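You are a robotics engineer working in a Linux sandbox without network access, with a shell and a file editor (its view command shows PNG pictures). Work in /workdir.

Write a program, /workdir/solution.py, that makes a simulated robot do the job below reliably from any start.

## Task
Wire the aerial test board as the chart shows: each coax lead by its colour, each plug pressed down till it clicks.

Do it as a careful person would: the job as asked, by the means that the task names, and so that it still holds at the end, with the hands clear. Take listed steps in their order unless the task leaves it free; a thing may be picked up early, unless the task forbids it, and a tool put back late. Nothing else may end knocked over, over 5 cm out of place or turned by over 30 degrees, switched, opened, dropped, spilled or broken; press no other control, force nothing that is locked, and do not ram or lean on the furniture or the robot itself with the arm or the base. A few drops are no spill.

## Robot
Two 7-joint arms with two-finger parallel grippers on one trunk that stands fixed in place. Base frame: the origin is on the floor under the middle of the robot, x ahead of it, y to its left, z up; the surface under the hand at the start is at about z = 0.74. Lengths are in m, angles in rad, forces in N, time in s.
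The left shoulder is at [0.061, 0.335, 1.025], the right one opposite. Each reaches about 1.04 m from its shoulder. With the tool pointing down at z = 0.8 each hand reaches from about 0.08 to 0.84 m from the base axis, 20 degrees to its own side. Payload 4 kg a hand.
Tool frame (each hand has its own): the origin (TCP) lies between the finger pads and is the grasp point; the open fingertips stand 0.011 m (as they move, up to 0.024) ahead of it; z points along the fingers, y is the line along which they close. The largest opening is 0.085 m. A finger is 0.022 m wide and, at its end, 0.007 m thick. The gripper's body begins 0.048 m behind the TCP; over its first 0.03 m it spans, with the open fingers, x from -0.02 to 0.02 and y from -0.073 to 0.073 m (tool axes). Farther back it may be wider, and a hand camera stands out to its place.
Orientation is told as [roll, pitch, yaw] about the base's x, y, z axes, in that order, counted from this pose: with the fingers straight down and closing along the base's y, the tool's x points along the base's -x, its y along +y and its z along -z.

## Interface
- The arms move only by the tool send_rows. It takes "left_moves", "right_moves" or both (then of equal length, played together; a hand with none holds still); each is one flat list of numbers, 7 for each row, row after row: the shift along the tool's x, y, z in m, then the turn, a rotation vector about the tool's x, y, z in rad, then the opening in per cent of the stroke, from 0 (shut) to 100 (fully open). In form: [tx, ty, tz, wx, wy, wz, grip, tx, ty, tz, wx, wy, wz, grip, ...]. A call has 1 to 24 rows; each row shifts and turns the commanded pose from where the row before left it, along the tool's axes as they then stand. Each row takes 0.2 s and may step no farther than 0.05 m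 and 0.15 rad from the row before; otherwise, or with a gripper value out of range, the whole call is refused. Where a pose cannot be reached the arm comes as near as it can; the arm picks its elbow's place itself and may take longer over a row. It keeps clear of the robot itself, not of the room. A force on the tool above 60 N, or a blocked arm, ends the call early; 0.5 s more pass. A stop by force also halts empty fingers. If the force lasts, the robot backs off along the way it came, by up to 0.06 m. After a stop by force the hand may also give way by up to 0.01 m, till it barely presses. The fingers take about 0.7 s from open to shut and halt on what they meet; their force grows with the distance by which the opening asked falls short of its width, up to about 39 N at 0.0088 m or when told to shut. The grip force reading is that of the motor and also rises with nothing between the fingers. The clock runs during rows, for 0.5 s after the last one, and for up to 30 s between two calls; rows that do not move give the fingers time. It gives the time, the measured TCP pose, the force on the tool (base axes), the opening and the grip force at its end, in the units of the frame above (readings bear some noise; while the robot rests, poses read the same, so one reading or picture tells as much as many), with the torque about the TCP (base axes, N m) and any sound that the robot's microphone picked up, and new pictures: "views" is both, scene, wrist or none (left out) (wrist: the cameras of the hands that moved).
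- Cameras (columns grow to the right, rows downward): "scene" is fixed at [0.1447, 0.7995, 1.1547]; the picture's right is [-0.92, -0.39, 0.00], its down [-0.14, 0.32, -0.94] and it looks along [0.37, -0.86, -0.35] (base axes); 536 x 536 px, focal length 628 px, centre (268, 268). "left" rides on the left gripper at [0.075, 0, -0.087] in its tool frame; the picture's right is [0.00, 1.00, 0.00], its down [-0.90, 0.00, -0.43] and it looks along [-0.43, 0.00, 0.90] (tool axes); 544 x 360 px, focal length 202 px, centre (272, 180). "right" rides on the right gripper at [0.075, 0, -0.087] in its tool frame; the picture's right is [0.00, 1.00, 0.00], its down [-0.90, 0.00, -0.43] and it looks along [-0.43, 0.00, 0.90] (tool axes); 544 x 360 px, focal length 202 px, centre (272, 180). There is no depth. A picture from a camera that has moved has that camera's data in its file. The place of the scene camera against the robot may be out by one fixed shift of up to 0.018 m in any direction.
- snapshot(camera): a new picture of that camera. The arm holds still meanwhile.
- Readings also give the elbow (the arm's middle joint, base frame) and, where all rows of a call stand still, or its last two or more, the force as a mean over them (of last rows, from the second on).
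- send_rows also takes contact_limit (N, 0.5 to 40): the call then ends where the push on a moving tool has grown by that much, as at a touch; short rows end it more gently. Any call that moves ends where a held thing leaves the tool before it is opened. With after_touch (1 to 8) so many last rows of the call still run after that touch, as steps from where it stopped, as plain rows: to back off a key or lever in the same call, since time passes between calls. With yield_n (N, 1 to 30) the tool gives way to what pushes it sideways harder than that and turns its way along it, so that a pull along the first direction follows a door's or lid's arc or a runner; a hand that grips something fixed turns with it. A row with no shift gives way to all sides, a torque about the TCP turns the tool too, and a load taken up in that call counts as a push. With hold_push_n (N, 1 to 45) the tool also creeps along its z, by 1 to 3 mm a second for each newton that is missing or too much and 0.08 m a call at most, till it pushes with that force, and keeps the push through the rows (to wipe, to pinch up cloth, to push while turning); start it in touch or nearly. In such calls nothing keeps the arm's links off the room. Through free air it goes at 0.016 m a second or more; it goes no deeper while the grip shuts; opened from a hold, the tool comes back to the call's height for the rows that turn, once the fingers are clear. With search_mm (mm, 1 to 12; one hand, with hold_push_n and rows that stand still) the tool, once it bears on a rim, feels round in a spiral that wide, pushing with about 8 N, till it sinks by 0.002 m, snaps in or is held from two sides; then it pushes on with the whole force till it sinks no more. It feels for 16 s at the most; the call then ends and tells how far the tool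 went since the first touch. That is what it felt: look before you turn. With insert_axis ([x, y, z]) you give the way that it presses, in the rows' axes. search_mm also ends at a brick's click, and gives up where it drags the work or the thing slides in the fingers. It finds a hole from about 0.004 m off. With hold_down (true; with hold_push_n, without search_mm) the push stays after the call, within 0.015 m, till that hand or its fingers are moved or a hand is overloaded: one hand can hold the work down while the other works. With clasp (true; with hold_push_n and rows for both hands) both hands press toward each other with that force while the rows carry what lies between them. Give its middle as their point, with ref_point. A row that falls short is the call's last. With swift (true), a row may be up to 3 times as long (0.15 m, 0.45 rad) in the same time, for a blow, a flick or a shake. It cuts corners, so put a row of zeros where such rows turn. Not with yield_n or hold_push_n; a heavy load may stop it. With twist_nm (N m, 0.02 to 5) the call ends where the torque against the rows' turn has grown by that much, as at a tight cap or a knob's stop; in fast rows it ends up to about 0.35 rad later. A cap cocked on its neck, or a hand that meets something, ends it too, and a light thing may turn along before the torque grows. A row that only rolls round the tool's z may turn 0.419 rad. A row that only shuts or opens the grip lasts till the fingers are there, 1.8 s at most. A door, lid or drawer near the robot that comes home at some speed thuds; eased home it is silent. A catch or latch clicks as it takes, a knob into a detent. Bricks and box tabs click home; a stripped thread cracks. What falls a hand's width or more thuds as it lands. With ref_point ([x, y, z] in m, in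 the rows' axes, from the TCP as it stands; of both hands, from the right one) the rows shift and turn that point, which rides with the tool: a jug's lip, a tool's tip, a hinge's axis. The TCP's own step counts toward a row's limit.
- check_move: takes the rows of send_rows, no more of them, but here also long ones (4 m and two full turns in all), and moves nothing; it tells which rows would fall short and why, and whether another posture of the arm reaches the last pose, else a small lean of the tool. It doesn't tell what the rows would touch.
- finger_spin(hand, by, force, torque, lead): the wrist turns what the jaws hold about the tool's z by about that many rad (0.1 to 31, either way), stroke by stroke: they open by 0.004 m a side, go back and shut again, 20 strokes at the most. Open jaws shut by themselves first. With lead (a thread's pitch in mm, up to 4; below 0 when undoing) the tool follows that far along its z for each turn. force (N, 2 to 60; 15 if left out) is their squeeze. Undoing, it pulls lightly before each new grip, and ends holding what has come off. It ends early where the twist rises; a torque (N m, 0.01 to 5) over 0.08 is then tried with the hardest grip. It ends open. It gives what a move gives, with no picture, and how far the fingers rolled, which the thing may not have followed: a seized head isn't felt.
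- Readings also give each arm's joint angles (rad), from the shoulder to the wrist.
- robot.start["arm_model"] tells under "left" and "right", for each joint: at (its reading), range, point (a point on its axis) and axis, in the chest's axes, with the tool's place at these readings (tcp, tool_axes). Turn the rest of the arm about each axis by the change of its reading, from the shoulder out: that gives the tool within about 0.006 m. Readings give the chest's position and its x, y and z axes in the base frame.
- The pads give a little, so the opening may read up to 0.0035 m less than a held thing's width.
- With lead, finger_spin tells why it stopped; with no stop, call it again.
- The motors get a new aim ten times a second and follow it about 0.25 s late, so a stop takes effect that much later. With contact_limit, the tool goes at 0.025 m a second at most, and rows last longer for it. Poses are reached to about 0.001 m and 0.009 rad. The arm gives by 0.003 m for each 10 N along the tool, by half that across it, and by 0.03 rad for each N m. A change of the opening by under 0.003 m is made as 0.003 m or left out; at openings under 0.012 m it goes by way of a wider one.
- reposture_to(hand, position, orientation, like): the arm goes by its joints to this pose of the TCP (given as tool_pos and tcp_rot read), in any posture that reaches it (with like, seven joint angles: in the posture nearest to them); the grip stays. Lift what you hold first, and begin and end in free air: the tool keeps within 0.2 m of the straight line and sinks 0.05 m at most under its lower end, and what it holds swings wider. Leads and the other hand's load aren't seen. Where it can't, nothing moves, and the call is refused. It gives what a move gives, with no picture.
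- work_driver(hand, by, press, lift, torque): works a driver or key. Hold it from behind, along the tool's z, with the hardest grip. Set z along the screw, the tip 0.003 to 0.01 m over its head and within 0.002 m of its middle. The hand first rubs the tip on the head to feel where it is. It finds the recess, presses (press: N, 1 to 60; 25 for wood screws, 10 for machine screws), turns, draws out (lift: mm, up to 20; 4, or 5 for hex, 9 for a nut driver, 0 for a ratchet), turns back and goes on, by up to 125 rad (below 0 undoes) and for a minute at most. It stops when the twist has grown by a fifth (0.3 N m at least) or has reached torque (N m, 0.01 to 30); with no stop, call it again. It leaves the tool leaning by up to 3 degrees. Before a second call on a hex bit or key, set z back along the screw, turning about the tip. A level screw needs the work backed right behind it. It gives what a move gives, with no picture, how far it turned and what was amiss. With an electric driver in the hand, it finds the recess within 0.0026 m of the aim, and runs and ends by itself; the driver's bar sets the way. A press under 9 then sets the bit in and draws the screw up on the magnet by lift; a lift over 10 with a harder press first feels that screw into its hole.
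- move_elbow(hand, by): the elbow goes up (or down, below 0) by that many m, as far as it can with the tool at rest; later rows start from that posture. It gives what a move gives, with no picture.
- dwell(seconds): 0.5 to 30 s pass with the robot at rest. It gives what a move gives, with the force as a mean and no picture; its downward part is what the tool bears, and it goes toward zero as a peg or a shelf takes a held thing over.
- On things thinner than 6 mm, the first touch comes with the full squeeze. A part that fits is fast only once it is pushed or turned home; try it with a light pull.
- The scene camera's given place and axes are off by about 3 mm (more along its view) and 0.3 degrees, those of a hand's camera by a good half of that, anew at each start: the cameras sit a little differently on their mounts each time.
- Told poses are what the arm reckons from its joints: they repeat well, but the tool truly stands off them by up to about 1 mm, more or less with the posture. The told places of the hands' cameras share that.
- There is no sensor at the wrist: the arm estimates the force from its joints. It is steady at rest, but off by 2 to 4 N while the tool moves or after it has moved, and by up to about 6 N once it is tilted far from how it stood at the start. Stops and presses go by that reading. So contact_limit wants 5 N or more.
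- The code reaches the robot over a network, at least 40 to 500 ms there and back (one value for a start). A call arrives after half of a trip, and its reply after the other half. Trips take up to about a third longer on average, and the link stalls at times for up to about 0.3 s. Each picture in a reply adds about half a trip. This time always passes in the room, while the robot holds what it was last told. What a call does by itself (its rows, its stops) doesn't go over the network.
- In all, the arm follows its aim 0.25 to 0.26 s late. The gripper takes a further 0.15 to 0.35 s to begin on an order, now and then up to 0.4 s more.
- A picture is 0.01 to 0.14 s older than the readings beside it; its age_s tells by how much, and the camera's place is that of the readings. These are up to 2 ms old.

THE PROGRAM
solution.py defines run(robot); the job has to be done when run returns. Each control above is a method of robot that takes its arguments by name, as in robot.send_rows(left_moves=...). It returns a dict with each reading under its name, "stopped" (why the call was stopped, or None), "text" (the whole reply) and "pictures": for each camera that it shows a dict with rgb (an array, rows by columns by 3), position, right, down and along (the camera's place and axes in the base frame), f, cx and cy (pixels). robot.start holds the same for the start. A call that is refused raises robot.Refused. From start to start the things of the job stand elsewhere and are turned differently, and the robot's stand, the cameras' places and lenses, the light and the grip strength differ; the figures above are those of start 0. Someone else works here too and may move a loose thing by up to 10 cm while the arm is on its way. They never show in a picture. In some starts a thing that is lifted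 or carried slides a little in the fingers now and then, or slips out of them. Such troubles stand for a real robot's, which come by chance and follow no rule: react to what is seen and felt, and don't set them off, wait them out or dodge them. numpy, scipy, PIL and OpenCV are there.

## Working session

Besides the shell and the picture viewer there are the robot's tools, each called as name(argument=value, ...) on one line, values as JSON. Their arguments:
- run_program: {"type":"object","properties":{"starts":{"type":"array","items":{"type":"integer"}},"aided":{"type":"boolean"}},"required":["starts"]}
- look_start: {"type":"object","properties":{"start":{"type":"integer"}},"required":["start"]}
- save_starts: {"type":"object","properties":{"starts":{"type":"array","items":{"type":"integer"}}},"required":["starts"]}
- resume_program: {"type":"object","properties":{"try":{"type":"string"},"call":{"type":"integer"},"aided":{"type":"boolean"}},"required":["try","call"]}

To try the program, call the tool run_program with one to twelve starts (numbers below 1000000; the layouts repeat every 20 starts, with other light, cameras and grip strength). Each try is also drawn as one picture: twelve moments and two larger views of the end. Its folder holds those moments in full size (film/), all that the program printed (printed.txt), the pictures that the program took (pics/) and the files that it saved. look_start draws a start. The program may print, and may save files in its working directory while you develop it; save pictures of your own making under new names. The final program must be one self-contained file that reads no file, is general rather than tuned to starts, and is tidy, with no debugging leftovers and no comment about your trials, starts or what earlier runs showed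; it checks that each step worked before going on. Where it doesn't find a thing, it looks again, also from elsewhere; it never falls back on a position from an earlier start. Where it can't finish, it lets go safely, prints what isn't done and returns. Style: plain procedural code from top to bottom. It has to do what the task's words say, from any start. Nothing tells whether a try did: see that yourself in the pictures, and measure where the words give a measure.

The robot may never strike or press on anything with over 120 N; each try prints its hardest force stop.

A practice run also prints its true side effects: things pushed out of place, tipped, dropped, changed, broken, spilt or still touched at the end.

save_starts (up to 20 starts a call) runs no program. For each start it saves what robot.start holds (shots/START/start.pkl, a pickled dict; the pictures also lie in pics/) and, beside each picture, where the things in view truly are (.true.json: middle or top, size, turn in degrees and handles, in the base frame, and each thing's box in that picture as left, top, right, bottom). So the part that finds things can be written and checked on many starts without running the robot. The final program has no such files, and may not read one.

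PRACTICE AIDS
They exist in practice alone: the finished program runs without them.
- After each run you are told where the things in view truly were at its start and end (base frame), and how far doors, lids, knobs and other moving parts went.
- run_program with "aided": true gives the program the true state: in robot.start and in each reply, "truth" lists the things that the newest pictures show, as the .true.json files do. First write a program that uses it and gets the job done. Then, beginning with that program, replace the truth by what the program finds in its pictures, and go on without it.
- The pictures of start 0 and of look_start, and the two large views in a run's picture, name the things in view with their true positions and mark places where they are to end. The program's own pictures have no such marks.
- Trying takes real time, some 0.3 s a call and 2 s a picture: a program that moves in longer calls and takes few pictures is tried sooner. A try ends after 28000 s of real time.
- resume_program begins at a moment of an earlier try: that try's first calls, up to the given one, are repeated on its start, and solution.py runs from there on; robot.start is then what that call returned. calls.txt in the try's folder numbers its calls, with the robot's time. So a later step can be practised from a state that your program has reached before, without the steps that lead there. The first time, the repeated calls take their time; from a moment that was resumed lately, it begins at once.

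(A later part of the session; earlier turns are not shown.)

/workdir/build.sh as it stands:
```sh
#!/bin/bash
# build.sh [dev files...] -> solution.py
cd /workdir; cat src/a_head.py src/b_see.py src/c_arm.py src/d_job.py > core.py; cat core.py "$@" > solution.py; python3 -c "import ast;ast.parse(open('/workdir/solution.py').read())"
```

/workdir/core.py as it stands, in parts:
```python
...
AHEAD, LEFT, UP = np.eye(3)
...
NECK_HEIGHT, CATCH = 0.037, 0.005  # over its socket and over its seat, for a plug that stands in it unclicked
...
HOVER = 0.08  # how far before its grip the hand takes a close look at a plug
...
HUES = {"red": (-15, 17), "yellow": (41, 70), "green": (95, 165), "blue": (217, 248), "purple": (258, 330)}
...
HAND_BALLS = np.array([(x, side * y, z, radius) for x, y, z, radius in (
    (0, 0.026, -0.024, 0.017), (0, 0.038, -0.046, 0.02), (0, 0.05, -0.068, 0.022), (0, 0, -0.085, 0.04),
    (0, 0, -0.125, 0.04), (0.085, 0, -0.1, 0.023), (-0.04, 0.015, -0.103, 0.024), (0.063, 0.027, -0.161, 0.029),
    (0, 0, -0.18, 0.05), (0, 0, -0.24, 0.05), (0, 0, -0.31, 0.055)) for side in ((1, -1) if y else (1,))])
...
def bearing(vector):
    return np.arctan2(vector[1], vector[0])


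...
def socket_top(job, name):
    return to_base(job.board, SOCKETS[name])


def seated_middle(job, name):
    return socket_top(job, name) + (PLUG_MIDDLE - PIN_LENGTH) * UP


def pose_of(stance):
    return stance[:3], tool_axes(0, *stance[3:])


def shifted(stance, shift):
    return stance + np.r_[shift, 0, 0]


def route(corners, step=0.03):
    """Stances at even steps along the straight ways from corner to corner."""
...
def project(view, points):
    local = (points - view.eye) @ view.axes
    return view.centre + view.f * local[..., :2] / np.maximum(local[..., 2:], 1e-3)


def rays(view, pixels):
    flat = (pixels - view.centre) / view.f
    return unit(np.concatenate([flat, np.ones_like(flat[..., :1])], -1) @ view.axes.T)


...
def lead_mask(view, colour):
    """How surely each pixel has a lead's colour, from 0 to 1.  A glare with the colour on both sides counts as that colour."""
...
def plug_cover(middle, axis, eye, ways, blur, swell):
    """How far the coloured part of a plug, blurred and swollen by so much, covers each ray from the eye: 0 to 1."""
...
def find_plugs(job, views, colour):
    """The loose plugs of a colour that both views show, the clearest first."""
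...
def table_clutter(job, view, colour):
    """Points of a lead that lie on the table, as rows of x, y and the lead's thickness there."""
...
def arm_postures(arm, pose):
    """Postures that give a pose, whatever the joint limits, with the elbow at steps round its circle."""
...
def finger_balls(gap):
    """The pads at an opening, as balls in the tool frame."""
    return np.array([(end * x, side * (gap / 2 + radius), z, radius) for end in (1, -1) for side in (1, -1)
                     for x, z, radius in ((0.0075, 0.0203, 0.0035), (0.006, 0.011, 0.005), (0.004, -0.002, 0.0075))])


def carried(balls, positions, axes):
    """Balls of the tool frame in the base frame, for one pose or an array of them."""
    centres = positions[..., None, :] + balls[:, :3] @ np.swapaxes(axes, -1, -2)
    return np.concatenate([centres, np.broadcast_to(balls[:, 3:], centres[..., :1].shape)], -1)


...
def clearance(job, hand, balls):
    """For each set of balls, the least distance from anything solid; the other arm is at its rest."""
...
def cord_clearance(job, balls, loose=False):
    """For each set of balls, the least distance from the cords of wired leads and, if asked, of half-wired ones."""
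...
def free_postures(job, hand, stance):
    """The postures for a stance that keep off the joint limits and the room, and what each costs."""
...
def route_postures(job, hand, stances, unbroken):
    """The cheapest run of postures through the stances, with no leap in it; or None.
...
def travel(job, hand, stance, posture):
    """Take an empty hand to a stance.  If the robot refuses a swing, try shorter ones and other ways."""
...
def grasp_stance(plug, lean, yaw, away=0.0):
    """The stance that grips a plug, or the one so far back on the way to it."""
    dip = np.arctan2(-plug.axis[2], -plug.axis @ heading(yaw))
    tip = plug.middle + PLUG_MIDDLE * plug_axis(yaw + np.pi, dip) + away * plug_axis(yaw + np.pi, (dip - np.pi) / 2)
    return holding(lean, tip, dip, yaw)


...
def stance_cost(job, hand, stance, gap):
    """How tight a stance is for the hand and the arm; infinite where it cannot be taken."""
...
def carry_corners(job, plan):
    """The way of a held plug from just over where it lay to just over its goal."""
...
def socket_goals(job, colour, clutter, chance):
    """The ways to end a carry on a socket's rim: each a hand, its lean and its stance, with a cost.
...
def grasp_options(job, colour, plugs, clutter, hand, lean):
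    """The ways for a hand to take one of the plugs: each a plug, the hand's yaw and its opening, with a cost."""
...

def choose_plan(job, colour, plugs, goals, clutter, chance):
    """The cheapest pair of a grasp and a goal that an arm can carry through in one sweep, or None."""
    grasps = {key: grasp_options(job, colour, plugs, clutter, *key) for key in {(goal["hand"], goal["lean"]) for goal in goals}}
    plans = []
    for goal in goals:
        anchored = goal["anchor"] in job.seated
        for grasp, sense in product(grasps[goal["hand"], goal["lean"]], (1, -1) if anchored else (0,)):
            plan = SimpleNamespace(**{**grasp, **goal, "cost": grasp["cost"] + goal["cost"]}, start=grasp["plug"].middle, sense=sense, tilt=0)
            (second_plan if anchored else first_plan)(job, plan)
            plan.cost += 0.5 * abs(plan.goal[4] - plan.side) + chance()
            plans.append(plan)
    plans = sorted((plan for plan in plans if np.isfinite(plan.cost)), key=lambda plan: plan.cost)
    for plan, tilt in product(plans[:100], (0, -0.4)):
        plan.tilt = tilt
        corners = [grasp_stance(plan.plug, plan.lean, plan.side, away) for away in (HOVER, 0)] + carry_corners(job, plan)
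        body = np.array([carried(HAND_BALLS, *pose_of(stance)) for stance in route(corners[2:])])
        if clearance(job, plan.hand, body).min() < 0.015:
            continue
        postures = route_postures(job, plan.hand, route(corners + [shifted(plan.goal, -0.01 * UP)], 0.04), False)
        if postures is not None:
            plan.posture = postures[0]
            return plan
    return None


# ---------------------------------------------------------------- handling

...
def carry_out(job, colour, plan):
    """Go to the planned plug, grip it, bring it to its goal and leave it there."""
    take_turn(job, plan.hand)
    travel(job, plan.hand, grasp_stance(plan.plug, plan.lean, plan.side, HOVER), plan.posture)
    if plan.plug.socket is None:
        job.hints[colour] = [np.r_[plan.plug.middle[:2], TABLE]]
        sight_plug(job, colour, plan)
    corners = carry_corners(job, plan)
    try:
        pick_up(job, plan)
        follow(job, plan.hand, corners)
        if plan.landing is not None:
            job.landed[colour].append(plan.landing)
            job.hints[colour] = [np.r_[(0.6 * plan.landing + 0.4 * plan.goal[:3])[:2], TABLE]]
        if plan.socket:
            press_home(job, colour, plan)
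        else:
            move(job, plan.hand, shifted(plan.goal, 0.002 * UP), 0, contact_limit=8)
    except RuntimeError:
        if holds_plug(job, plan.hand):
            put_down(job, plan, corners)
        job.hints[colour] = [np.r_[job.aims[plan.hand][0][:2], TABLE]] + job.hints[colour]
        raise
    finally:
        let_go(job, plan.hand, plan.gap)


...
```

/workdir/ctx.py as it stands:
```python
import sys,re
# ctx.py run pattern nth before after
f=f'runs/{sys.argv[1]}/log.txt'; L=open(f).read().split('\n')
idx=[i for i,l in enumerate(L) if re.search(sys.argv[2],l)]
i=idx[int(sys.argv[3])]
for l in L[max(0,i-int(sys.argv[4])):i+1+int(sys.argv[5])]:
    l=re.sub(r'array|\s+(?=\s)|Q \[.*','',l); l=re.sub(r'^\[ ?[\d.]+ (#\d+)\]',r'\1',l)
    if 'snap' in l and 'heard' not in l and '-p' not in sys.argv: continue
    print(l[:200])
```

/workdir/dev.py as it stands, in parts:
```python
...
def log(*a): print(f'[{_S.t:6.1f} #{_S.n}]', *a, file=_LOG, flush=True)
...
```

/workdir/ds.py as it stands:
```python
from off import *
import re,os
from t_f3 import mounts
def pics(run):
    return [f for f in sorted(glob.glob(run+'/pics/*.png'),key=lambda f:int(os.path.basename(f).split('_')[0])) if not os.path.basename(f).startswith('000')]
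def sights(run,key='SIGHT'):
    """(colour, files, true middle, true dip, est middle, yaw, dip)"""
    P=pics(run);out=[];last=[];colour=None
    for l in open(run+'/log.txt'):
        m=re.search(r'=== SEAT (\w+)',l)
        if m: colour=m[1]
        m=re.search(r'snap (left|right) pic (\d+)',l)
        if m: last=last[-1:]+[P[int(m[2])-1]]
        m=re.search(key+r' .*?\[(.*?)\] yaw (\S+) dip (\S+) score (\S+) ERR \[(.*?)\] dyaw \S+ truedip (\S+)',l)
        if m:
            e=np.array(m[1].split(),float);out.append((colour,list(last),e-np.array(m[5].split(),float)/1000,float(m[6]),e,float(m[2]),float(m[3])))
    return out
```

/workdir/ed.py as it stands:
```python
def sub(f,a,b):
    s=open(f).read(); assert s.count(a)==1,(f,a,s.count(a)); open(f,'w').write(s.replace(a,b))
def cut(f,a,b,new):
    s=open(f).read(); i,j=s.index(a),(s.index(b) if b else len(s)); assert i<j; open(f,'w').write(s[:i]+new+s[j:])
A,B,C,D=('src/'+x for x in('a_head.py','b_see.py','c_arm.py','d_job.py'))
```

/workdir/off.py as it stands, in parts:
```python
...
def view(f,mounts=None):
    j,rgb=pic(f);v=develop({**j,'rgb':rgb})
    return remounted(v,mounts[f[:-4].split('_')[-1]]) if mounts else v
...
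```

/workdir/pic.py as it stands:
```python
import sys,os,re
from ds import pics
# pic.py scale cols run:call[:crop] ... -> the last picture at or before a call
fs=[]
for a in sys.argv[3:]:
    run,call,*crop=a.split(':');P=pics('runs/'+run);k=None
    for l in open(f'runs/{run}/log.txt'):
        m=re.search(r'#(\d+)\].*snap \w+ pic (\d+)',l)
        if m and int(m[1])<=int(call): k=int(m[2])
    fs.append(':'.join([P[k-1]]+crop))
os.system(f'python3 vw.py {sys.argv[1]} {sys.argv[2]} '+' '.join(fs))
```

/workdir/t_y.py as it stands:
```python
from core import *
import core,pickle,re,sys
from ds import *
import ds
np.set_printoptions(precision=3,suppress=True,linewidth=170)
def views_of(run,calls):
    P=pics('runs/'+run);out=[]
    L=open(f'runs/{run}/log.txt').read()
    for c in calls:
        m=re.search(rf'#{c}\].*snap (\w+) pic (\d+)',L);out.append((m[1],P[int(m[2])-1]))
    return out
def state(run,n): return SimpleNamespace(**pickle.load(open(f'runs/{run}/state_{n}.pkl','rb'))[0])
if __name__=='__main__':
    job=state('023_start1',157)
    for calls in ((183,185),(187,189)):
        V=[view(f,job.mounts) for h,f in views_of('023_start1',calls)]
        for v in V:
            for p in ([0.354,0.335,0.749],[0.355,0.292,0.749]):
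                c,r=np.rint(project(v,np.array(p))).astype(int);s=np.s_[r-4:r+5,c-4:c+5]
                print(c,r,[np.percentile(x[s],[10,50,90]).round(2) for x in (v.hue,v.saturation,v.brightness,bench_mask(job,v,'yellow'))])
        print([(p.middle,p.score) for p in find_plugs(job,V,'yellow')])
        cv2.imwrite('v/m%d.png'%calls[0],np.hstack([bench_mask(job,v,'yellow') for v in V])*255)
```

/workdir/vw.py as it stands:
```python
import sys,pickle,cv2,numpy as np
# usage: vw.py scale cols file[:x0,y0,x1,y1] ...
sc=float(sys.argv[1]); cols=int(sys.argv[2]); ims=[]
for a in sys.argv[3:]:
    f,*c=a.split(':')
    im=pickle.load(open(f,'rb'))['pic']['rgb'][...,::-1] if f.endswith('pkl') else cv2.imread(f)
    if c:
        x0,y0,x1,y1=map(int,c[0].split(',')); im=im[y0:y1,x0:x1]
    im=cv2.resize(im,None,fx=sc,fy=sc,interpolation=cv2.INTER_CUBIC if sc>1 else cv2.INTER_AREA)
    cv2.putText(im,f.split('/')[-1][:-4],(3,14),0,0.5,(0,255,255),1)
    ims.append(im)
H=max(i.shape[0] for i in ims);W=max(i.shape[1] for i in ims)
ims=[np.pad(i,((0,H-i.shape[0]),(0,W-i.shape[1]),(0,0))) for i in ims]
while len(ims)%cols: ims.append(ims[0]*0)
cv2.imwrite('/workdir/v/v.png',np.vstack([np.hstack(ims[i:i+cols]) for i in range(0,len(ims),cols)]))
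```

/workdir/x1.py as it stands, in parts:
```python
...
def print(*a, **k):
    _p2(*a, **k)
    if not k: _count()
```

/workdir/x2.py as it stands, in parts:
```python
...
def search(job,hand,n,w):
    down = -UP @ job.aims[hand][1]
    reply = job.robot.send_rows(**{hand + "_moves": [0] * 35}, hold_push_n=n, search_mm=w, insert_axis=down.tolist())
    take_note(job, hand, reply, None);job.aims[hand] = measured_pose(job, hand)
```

```bash
cd /workdir && grep -h -B1 "HEIGHT" runs/02[36]*/log.txt | grep -v '^--' | sed 's/^\[[^]]*\]//; s/array//' | paste - - | awk '{print $2, $0}' | sed 's/shift.*\] \[\([^]]*\)\]/\1/' | tr -s ' ' | sed -E 's/([0-9]\.[0-9]{4})[0-9]+/\1/g' | cut -c1-120; python3 - <<'EOF'
from t_y import *
job=state('026_start6',195)
ims=[]
for h,f in views_of('026_start6',(186,202)):
    v=view(f,job.mounts);rgb=cv2.imread(f);m=seated_middle(job,'source OUT')+CATCH*UP
    c,r=np.rint(project(v,m)).astype(int);s=np.s_[r-60:r+60,c-40:c+40]
    px=np.stack(np.meshgrid(np.arange(544),np.arange(360)),-1).reshape(-1,2)
    cov=plug_cover(m,-UP,v.eye,rays(v,px),0.0003,0).reshape(360,544)
    o=np.dstack([cov*0,cov,lead_mask(v,'yellow')])*255
    ims+= [rgb[s],np.uint8(o)[s]]
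cv2.imwrite('v/v.png',cv2.resize(np.hstack(ims),None,fx=3,fy=3,interpolation=cv2.INTER_NEAREST))
EOF
```

```text
green 0.0025 0.798 	 HEIGHT 0.0024 true [([0.0013, 0.0003, 0.004 ])]
green 0.002 0.8091	 HEIGHT 0.0029 true [([ 0.0013, -0.0007, 0.005 ])]
yellow 0.002 0.8507	 HEIGHT 0.0029 true [([0.0028, 0.0015, 0.004 ])]
purple 0.002 0.468	 HEIGHT 0.0029 true [([-0.0011, 0.002 , 0.004 ])]
blue 0. 0.8437	 HEIGHT 0.0049 true [([ 0.0022, -0.0027, 0.005 ])]
blue -0.0005 0.8629	 HEIGHT 0.0054 true [([ 0.0012, -0.0017, 0.005 ])]
yellow 0.003 0.7589	 HEIGHT 0.0019 true [([0.0022, 0.0017, 0.004 ])]
red 0.002 0.7976	 HEIGHT 0.0029 true [([0.0023, 0.0002, 0.004 ])]
purple -0.0005 0.8361	 HEIGHT 0.0054 true [([ 0.0032, -0.002 , 0.006 ])]
yellow 0.0015 0.8231	 HEIGHT 0.0034 true [([-0.0023, 0.0009, 0.004 ])]
yellow 0.0015 0.8006	 HEIGHT 0.0034 true [([0.0042, 0.0023, 0.006 ])]
yellow 0.0045 0.7296	 HEIGHT 0.0004 true [([0.0012, 0.0013, 0.005 ])]
purple 0.0005 0.2637	 HEIGHT None true [([ 0.0023, -0.0018, 0.004 ])]
blue -0.0005 0.7388	 HEIGHT 0.0054 true [([ 0.0033, -0.0018, 0.006 ])]
```

View /workdir/v/v.png

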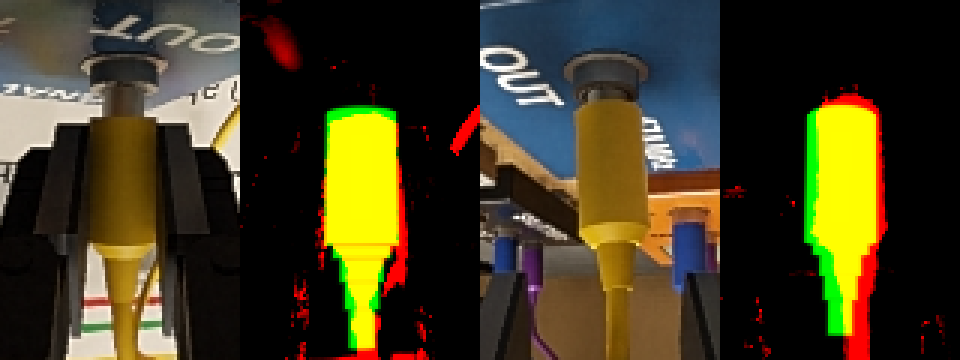

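```bash
cd /workdir && python3 ctx.py 026_start16 'heard: pop' 0 5 1 | cut -c1-150; echo; python3 ctx.py 026_start13 'no longer' 0 11 0 | cut -c1-190; echo;  python3 ctx.py 026_start13 'no longer' 1 9 0 | cut -c1-190; python3 ctx.py 026_start13 'cleanly' 0 16 0 | grep -v -E "repo|Q"| cut -c1-190; python3 pic.py 1 2 026_start13:57 026_start13:67 026_start13:312 026_start13:322
```

```text
#249 send l [0.3658, 0.1006, 0.8179] [ -0. -45. 75.] F [2.2, -1.8, -0.4] gap 0.0148 G 34.5 stopped in row 9 (left hand): the force on the tool changed
#250 send l [0.3657, 0.1007, 0.8114] [ -0. -45. 75.] F [1.5, -0.9, 1.5] gap 0.0148 G 34.3 heard: snap | stopped in row 14 (left hand): the force on th
#250 PRESSED off [ 0.2 0.3 -0.7] 
#251 send l [0.3654, 0.1008, 0.8115] [ 0. -45. 75.] F [-0.2, -1.4, 1.2] gap 0.032 G 0.0 
#252 send l [0.3571, 0.0709, 0.8425] [ 1. -45. 75.] F [1.3, 1.4, -2.7] gap 0.032 G 0.0 
#253 send l [0.3507, 0.0425, 0.9311] [ 0. -45. 75.] F [1.2, -1.4, 0.7] gap 0.0324 G 0.1 heard: pop 
#254 send l [0.3507, 0.0427, 0.9309] [ 0. -45. 75.] F [1.1, -1.4, 0.8] gap 0.0852 G 0.0 

#60 FOUND purple [ 0.4201 -0.3184 0.7517] yaw -148 dip 17 score 0.88 ERR [-0.9 -0.4 -0.3] dyaw -11 truedip 19
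#60 PLAN right meter B tilt 0 cost 2.5 lean 45 gyaw 32 yaw 135 gap 0.032 land None plug [ 0.4201 -0.3184 0.7517] sense 1 bend 90 top [ 0.5498 -0.093 ]
#61 repo r [0.6218, -0.444, 0.9937] [-25. -31. 18.] F [-3.4, 1.1, 0.7] gap 0.0851 G 0.0 
#62 repo r [0.7101, -0.353, 1.1512] [-53. -42. 61.] F [-0.1, 0.2, -0.5] gap 0.0851 G 0.0 
#63 repo r [0.6371, -0.2386, 0.9151] [ -8. -28. 50.] F [-1.1, 0.7, -0.5] gap 0.0851 G 0.0 
#64 repo r [0.4169, -0.3203, 0.8527] [-0. 27. 32.] F [-0.2, 1.4, 2.0] gap 0.0851 G 0.1 
#65 send r [0.3945, -0.2871, 0.8526] [-0. 27. 32.] F [-2.4, 0.8, 0.7] gap 0.0851 G 0.0 
#67 send r [0.4378, -0.3549, 0.852] [ 0. 28. 32.] F [-0.1, 0.6, 0.4] gap 0.0851 G 0.0 
#68 PRINT purple lead: the plug no longer lies where it was seen

#307 repo l [0.4318, 0.206, 0.9135] [ 0. 0. -0.] F [0.5, 0.6, -0.6] gap 0.0851 G 0.1 
#308 FOUND red [0.3693 0.2877 0.7743] yaw 148 dip 42 score 0.67 ERR [ 1.3 5.7 26.3] dyaw 8 truedip 0
#308 PLAN left amplifier OUT tilt 0 cost 7.4 lean 45 gyaw -32 yaw 15 gap 0.032 land [0.4453 0.3112] plug [0.3693 0.2877 0.7743] sense 0 bend 90 top [0.4197 0.0675]
#309 repo l [0.3433, 0.3038, 0.8721] [ -0. 2. -32.] F [1.4, -1.4, 0.6] gap 0.0851 G 0.2 
#310 send l [0.3639, 0.3383, 0.8724] [ -0. 3. -32.] F [0.9, -1.2, 0.7] gap 0.0851 G 0.1 
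#312 send l [0.322, 0.2704, 0.8719] [ 0. 3. -32.] F [0.7, 0.7, -0.8] gap 0.0851 G 0.1 
#313 PRINT red lead: the plug no longer lies where it was seen
#317 FOUND red [0.3672 0.2838 0.7475] yaw 139 dip -0 score 0.83 ERR [-0.8 1.8 -0.5] dyaw -1 truedip 0
#317 PLAN left amplifier OUT tilt 0 cost 9.5 lean 45 gyaw -41 yaw 15 gap 0.023 land [0.4453 0.3112] plug [0.3672 0.2838 0.7475] sense 0 bend 90 top [0.4197 0.0675]
#319 send l [0.4038, 0.3046, 0.8455] [ 0. 45. -41.] F [1.9, -0.1, -0.9] gap 0.0851 G 0.2 
#321 send l [0.3508, 0.2443, 0.8458] [ 1. 45. -41.] F [1.6, 1.6, -0.4] gap 0.0851 G 0.0 
#322 SIGHT [0.3675 0.2838 0.7475] yaw 139 dip -0 score 0.85 ERR [-0.5 1.8 -0.5] dyaw -1 truedip 0
#323 send l [0.3782, 0.2746, 0.8357] [ -0. 45. -41.] F [1.9, -0.4, -0.9] gap 0.0227 G 0.1 
#324 send l [0.3783, 0.2745, 0.7859] [ -0. 45. -41.] F [1.7, 0.1, 0.4] gap 0.0227 G 0.1 
#325 send l [0.3776, 0.2748, 0.7785] [ -0. 45. -41.] F [0.8, 1.2, -1.2] gap 0.0227 G 0.1 stopped in row 1 (left hand): the force on the tool changed by as much as was asked; the commanded po
#326 send l [0.3777, 0.2747, 0.7785] [ -0. 45. -41.] F [0.8, 1.2, -1.4] gap 0.0227 G 0.0 
#327 send l [0.402, 0.2541, 0.8106] [ -0. 45. -41.] F [0.7, 0.3, -2.6] gap 0.0227 G 0.0 
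#328 send l [0.4226, 0.2349, 0.8984] [ -0. 45. -41.] F [1.5, 0.9, -2.1] gap 0.0227 G 0.0 
#329 send l [0.4226, 0.235, 0.8982] [ -0. 45. -41.] F [1.5, 0.8, -2.0] gap 0.0851 G 0.0 
#329 PRINT red lead: the plug was not gripped cleanly
```

View /workdir/v/v.png

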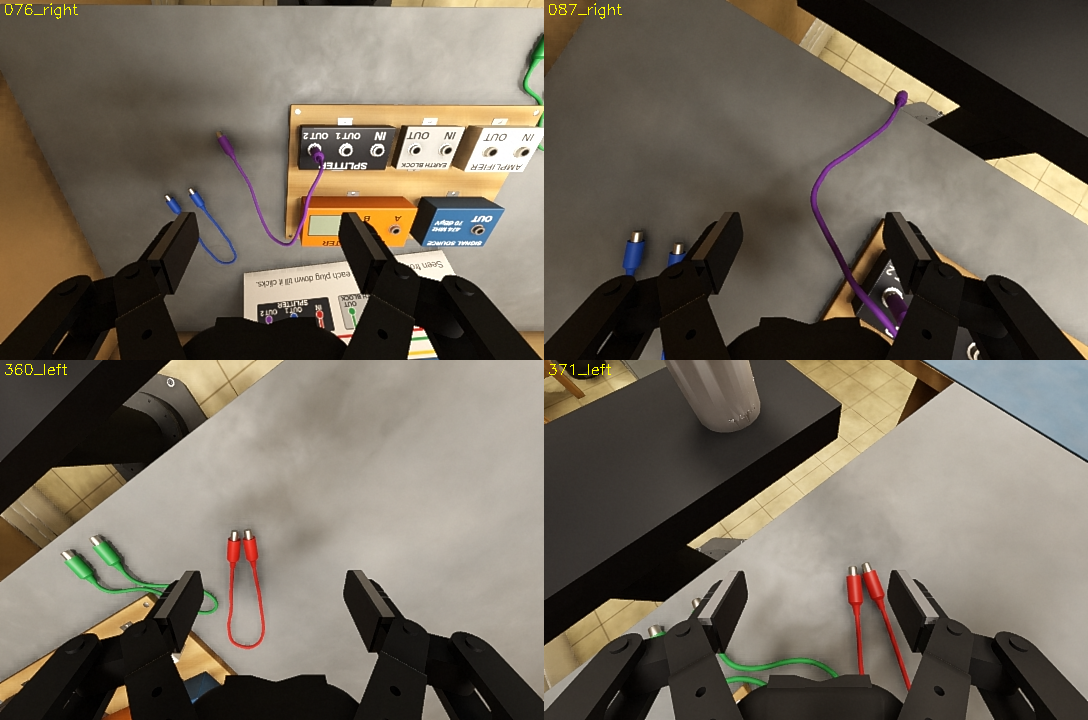

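```bash
cd /workdir && python3 pic.py 1 2 026_start16:223 026_start16:247 026_start16:259 026_start16:266
```

```text
(no output)
```

View /workdir/v/v.png

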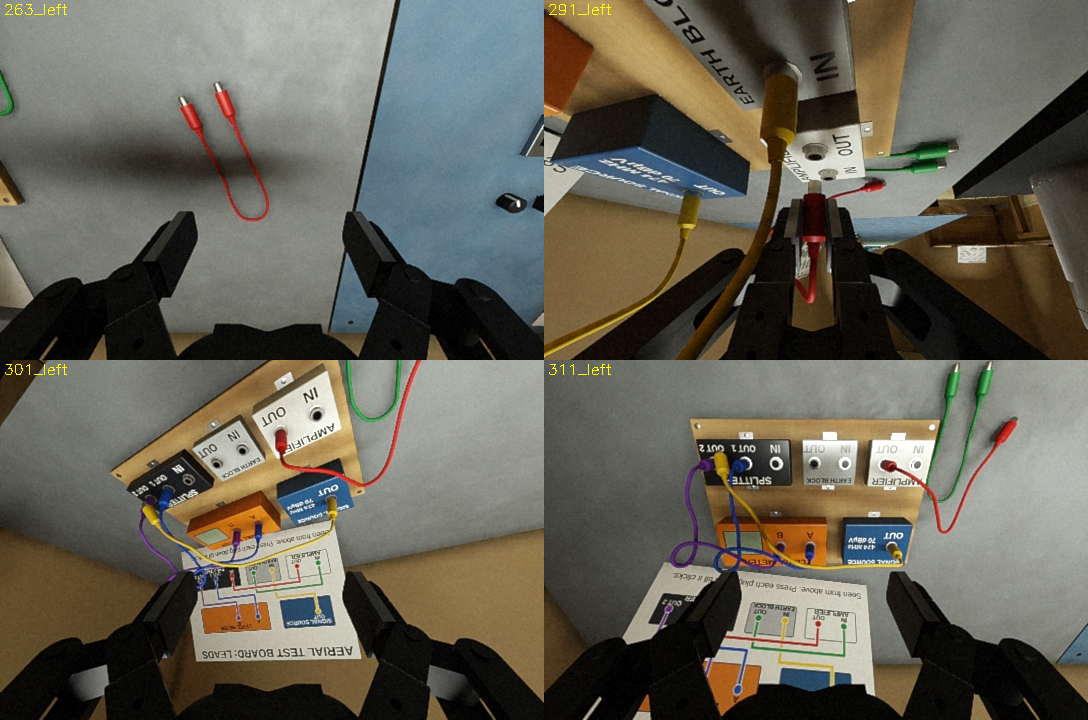

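```bash
cd /workdir && cat > t_why.py <<'EOF'
from t_y import *
import core
def load(run,n):
    job=state(run,n);T=open(f'runs/{run}/log.txt').read()
    blk=[b for b in re.split(r'(?=\[ *[\d.]+ #\d+\] === SEAT)',T) if re.match(rf'\[ *[\d.]+ #{n}\] === SEAT',b)][0]
    c=re.search(r'SEAT (\w+)',blk)[1];calls=re.findall(r'#(\d+)\] +snap',blk.split('PLAN')[0])[-2:]
    V=[view(f,job.mounts) for h,f in views_of(run,calls)]
    return job,c,find_plugs(job,V,c),{o:table_clutter(job,V[1],o) for o in HUES}
def feasible(job,plan):
    for tilt in (0,-.4):
        plan.tilt=tilt
        if plan_postures(job,plan) is not None: return 'ok' if not tilt else 'tilt'
    return 'NO'
if __name__=='__main__':
    job,c,plugs,CL=load(sys.argv[1],sys.argv[2]);print(c,job.board,[fmt(p) for p in plugs])
    goals=socket_goals(job,c,CL,lambda:0);P=all_plans(job,c,plugs,goals,CL,lambda:0);seen=set()
    for p in P:
        k=(p.hand[0],p.socket,round(np.degrees(p.goal[4])),round(np.degrees(p.bend)),p.sense)
        if k in seen: continue
        f=feasible(job,p)
        if f!='NO': seen.add(k)
        elif (k,0) in seen: continue
        seen.add((k,0))
        b=carried(np.vstack([HAND_BALLS,finger_balls(.03)]),*pose_of(p.goal))
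        print(k,'lean %.0f cost %.1f seat %.1f pressed %.0fmm'%(np.degrees(p.lean),p.cost,stance_cost(job,p.hand,p.goal,.03),-1000*cord_clearance(job,b)),'land',p.landing is not None and round(np.degrees(bearing(p.landing-socket_top(job,p.socket)))),f)
        if len(seen)>int(sys.argv[3]): break
EOF
python3 - <<'EOF'
from ed import *
cut(D,'def choose_plan','# ---------------------------------------------------------------- handling','''def all_plans(job, colour, plugs, goals, clutter, chance):
    """Every pair of a grasp and a goal, the cheapest first."""
    grasps = {key: grasp_options(job, colour, plugs, clutter, *key) for key in {(goal["hand"], goal["lean"]) for goal in goals}}
    plans = []
    for goal in goals:
        anchored = goal["anchor"] in job.seated
        for grasp, sense in product(grasps[goal["hand"], goal["lean"]], (1, -1) if anchored else (0,)):
            plan = SimpleNamespace(**{**grasp, **goal, "cost": grasp["cost"] + goal["cost"]}, start=grasp["plug"].middle, sense=sense, tilt=0)
            (second_plan if anchored else first_plan)(job, plan)
            plan.cost += 0.5 * abs(plan.goal[4] - plan.side) + chance()
            plans.append(plan)
    return sorted((plan for plan in plans if np.isfinite(plan.cost)), key=lambda plan: plan.cost)


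def high_over(plan):
    """The stance from which the hand comes down on its plug, clear of the cords."""
    return shifted(grasp_stance(plan.plug, plan.lean, plan.side, HOVER), 0.08 * UP)


def plan_postures(job, plan):
    """The postures in which the arm carries a plan through in one sweep, or None."""
    corners = carry_corners(job, plan)
    if clearance(job, plan.hand, np.array([carried(HAND_BALLS, *pose_of(stance)) for stance in route(corners)])).min() < 0.015:
        return None
    approach = [high_over(plan)] + [grasp_stance(plan.plug, plan.lean, plan.side, away) for away in (HOVER, 0)]
    return route_postures(job, plan.hand, route(approach + corners + [shifted(plan.goal, -0.01 * UP)], 0.04), False)


def choose_plan(job, colour, plugs, goals, clutter, chance):
    """The cheapest plan that an arm can carry through, with the hand upright on the way or else tilted; or None."""
    for plan, tilt in product(all_plans(job, colour, plugs, goals, clutter, chance)[:100], (0, -0.4)):
        plan.tilt = tilt
        postures = plan_postures(job, plan)
        if postures is not None:
            plan.posture = postures[0]
            return plan
    return None


''')
sub(D,"travel(job, plan.hand, grasp_stance(plan.plug, plan.lean, plan.side, HOVER), plan.posture)","travel(job, plan.hand, high_over(plan), plan.posture)")
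EOF
./build.sh; python3 t_why.py 026_start16 218 22;  python3 t_why.py 026_start6 241 14; python3 t_why.py 026_start8 254 12
```

```text
red [0.37  0.015 0.001] ['[0.438 0.469 0.747] yaw -161 dip -0 score 0.90', '[0.423 0.51  0.747] yaw -161 dip -0 score 0.90']
('l', 'amplifier OUT', 30, 90, 0) lean 38 cost 5.8 seat 1.4 pressed -3mm land 102 NO
('l', 'amplifier OUT', 15, 90, 0) lean 45 cost 6.5 seat 1.1 pressed -13mm land 84 NO
('l', 'amplifier OUT', 75, 90, 0) lean 45 cost 11.3 seat 2.0 pressed 11mm land 102 NO
('l', 'amplifier OUT', 90, 90, 0) lean 45 cost 14.4 seat 2.5 pressed 27mm land 102 NO
('l', 'amplifier OUT', -120, 90, 0) lean 38 cost 17.0 seat 0.0 pressed -19mm land 102 ok
('l', 'amplifier OUT', -105, 90, 0) lean 38 cost 17.3 seat 0.0 pressed -37mm land 102 ok
('l', 'amplifier OUT', -135, 90, 0) lean 38 cost 17.4 seat 0.1 pressed -9mm land 102 ok
('l', 'amplifier OUT', -90, 90, 0) lean 38 cost 18.0 seat 0.4 pressed -53mm land 102 ok
('l', 'amplifier OUT', 105, 90, 0) lean 45 cost 18.2 seat 3.8 pressed 34mm land 102 NO
('l', 'amplifier OUT', -135, -90, 0) lean 38 cost 18.4 seat 0.1 pressed -9mm land 126 ok
('l', 'amplifier OUT', 90, -90, 0) lean 45 cost 18.9 seat 2.5 pressed 27mm land 78 NO
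('l', 'amplifier OUT', 105, -90, 0) lean 45 cost 19.1 seat 3.8 pressed 34mm land 78 NO
('l', 'amplifier OUT', 75, -90, 0) lean 45 cost 19.4 seat 2.0 pressed 11mm land 78 NO
('l', 'amplifier OUT', 30, -90, 0) lean 38 cost 19.9 seat 1.4 pressed -3mm land 78 ok
('l', 'amplifier OUT', -120, -90, 0) lean 38 cost 20.0 seat 0.0 pressed -19mm land 126 ok
('l', 'amplifier OUT', 15, -90, 0) lean 45 cost 20.6 seat 1.1 pressed -13mm land 78 NO
red [0.37  0.065 0.001] ['[0.259 0.401 0.747] yaw 169 dip -0 score 0.91', '[0.268 0.444 0.747] yaw 168 dip -0 score 0.90']
('l', 'amplifier OUT', 30, 90, 0) lean 45 cost 9.0 seat 1.6 pressed -2mm land 84 NO
('l', 'amplifier OUT', 75, 90, 0) lean 45 cost 14.6 seat 2.0 pressed 11mm land 102 ok
('l', 'amplifier OUT', 90, 90, 0) lean 45 cost 17.7 seat 2.5 pressed 27mm land 102 ok
('l', 'amplifier OUT', -135, -90, 0) lean 45 cost 19.2 seat 0.0 pressed -4mm land 126 ok
('l', 'amplifier OUT', -120, 90, 0) lean 45 cost 19.6 seat 0.0 pressed -17mm land 84 ok
('l', 'amplifier OUT', -105, 90, 0) lean 38 cost 19.7 seat 0.0 pressed -37mm land 84 ok
('l', 'amplifier OUT', -135, 90, 0) lean 45 cost 19.8 seat 0.0 pressed -4mm land 84 ok
('l', 'amplifier OUT', -90, 90, 0) lean 38 cost 19.9 seat 0.3 pressed -53mm land 84 ok
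red [ 0.37   0.014 -0.   ] ['[0.417 0.459 0.747] yaw 171 dip -0 score 0.88', '[0.423 0.502 0.747] yaw 172 dip -0 score 0.87']
('l', 'amplifier OUT', 30, 90, 0) lean 45 cost 5.9 seat 1.1 pressed -2mm land 102 NO
('l', 'amplifier OUT', 15, 90, 0) lean 45 cost 6.3 seat 1.1 pressed -13mm land 84 NO
('l', 'amplifier OUT', 75, 90, 0) lean 45 cost 11.1 seat 2.0 pressed 11mm land 102 ok
('l', 'amplifier OUT', 90, 90, 0) lean 45 cost 14.2 seat 2.5 pressed 27mm land 102 ok
('l', 'amplifier OUT', -135, 90, 0) lean 45 cost 16.8 seat 0.0 pressed -4mm land 102 ok
('l', 'amplifier OUT', -120, 90, 0) lean 45 cost 16.8 seat 0.0 pressed -17mm land 102 ok
('l', 'amplifier OUT', -105, 90, 0) lean 38 cost 17.1 seat 0.0 pressed -37mm land 102 ok
('l', 'amplifier OUT', -90, 90, 0) lean 38 cost 17.8 seat 0.4 pressed -53mm land 102 ok
```

```bash
cd /workdir && cat > t_no.py <<'EOF'
from t_why import *
job,c,plugs,CL=load(sys.argv[1],sys.argv[2])
P=all_plans(job,c,plugs,socket_goals(job,c,CL,lambda:0),CL,lambda:0);p=P[int(sys.argv[3])]
for p.tilt in (0,-.4):
    corners=carry_corners(job,p);print(p.hand,np.degrees([p.lean,p.goal[4]]),'clear',[round(float(clearance(job,p.hand,carried(HAND_BALLS,*pose_of(s)))),3) for s in corners])
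    S=route([high_over(p)] + [grasp_stance(p.plug, p.lean, p.side, a) for a in (HOVER, 0)]+corners+[shifted(p.goal,-.01*UP)],.04);alive=None
    for s in S:
        Q=free_postures(job,p.hand,s)[0];A=arm_postures(job.arms[p.hand],pose_of(s));arm=job.arms[p.hand]
        sl=np.minimum(A-arm.limits[:,0],arm.limits[:,1]-A)
        alive=Q if alive is None else Q[cdist(Q,alive,'chebyshev').min(1,initial=9)<.6] if len(alive) and len(Q) else Q[:0]
        if len(alive)<6: print(s[:3],np.degrees(s[3:]).round(),len(Q),len(alive),'inlimits',(sl.min(1)>.1).sum(),'q4 %.2f'%A[0,3],alive[:1] if len(alive) else '')
        if not len(alive): print(Q[::max(1,len(Q)//4)]);break
EOF
python3 t_no.py 026_start16 218 0; python3 t_no.py 026_start6 241 0
```

```text
left [38. 30.] clear [0.069, 0.127, 0.153, 0.109, 0.11, 0.054]
[0.334 0.249 0.89 ] [-26.  30.] 0 0 inlimits 0 q4 2.48 
[]
left [38. 30.] clear [0.069, 0.136, 0.136, 0.083, 0.11, 0.054]
[0.317 0.255 0.92 ] [-25.  30.] 0 0 inlimits 0 q4 2.46 
[]
left [45. 30.] clear [0.066, 0.158, 0.206, 0.152, 0.125, 0.058]
[0.372 0.267 0.886] [-28.  30.] 0 0 inlimits 0 q4 2.46 
[]
left [45. 30.] clear [0.066, 0.117, 0.162, 0.117, 0.125, 0.058]
[0.372 0.267 0.886] [-28.  30.] 0 0 inlimits 0 q4 2.46 
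[]
```

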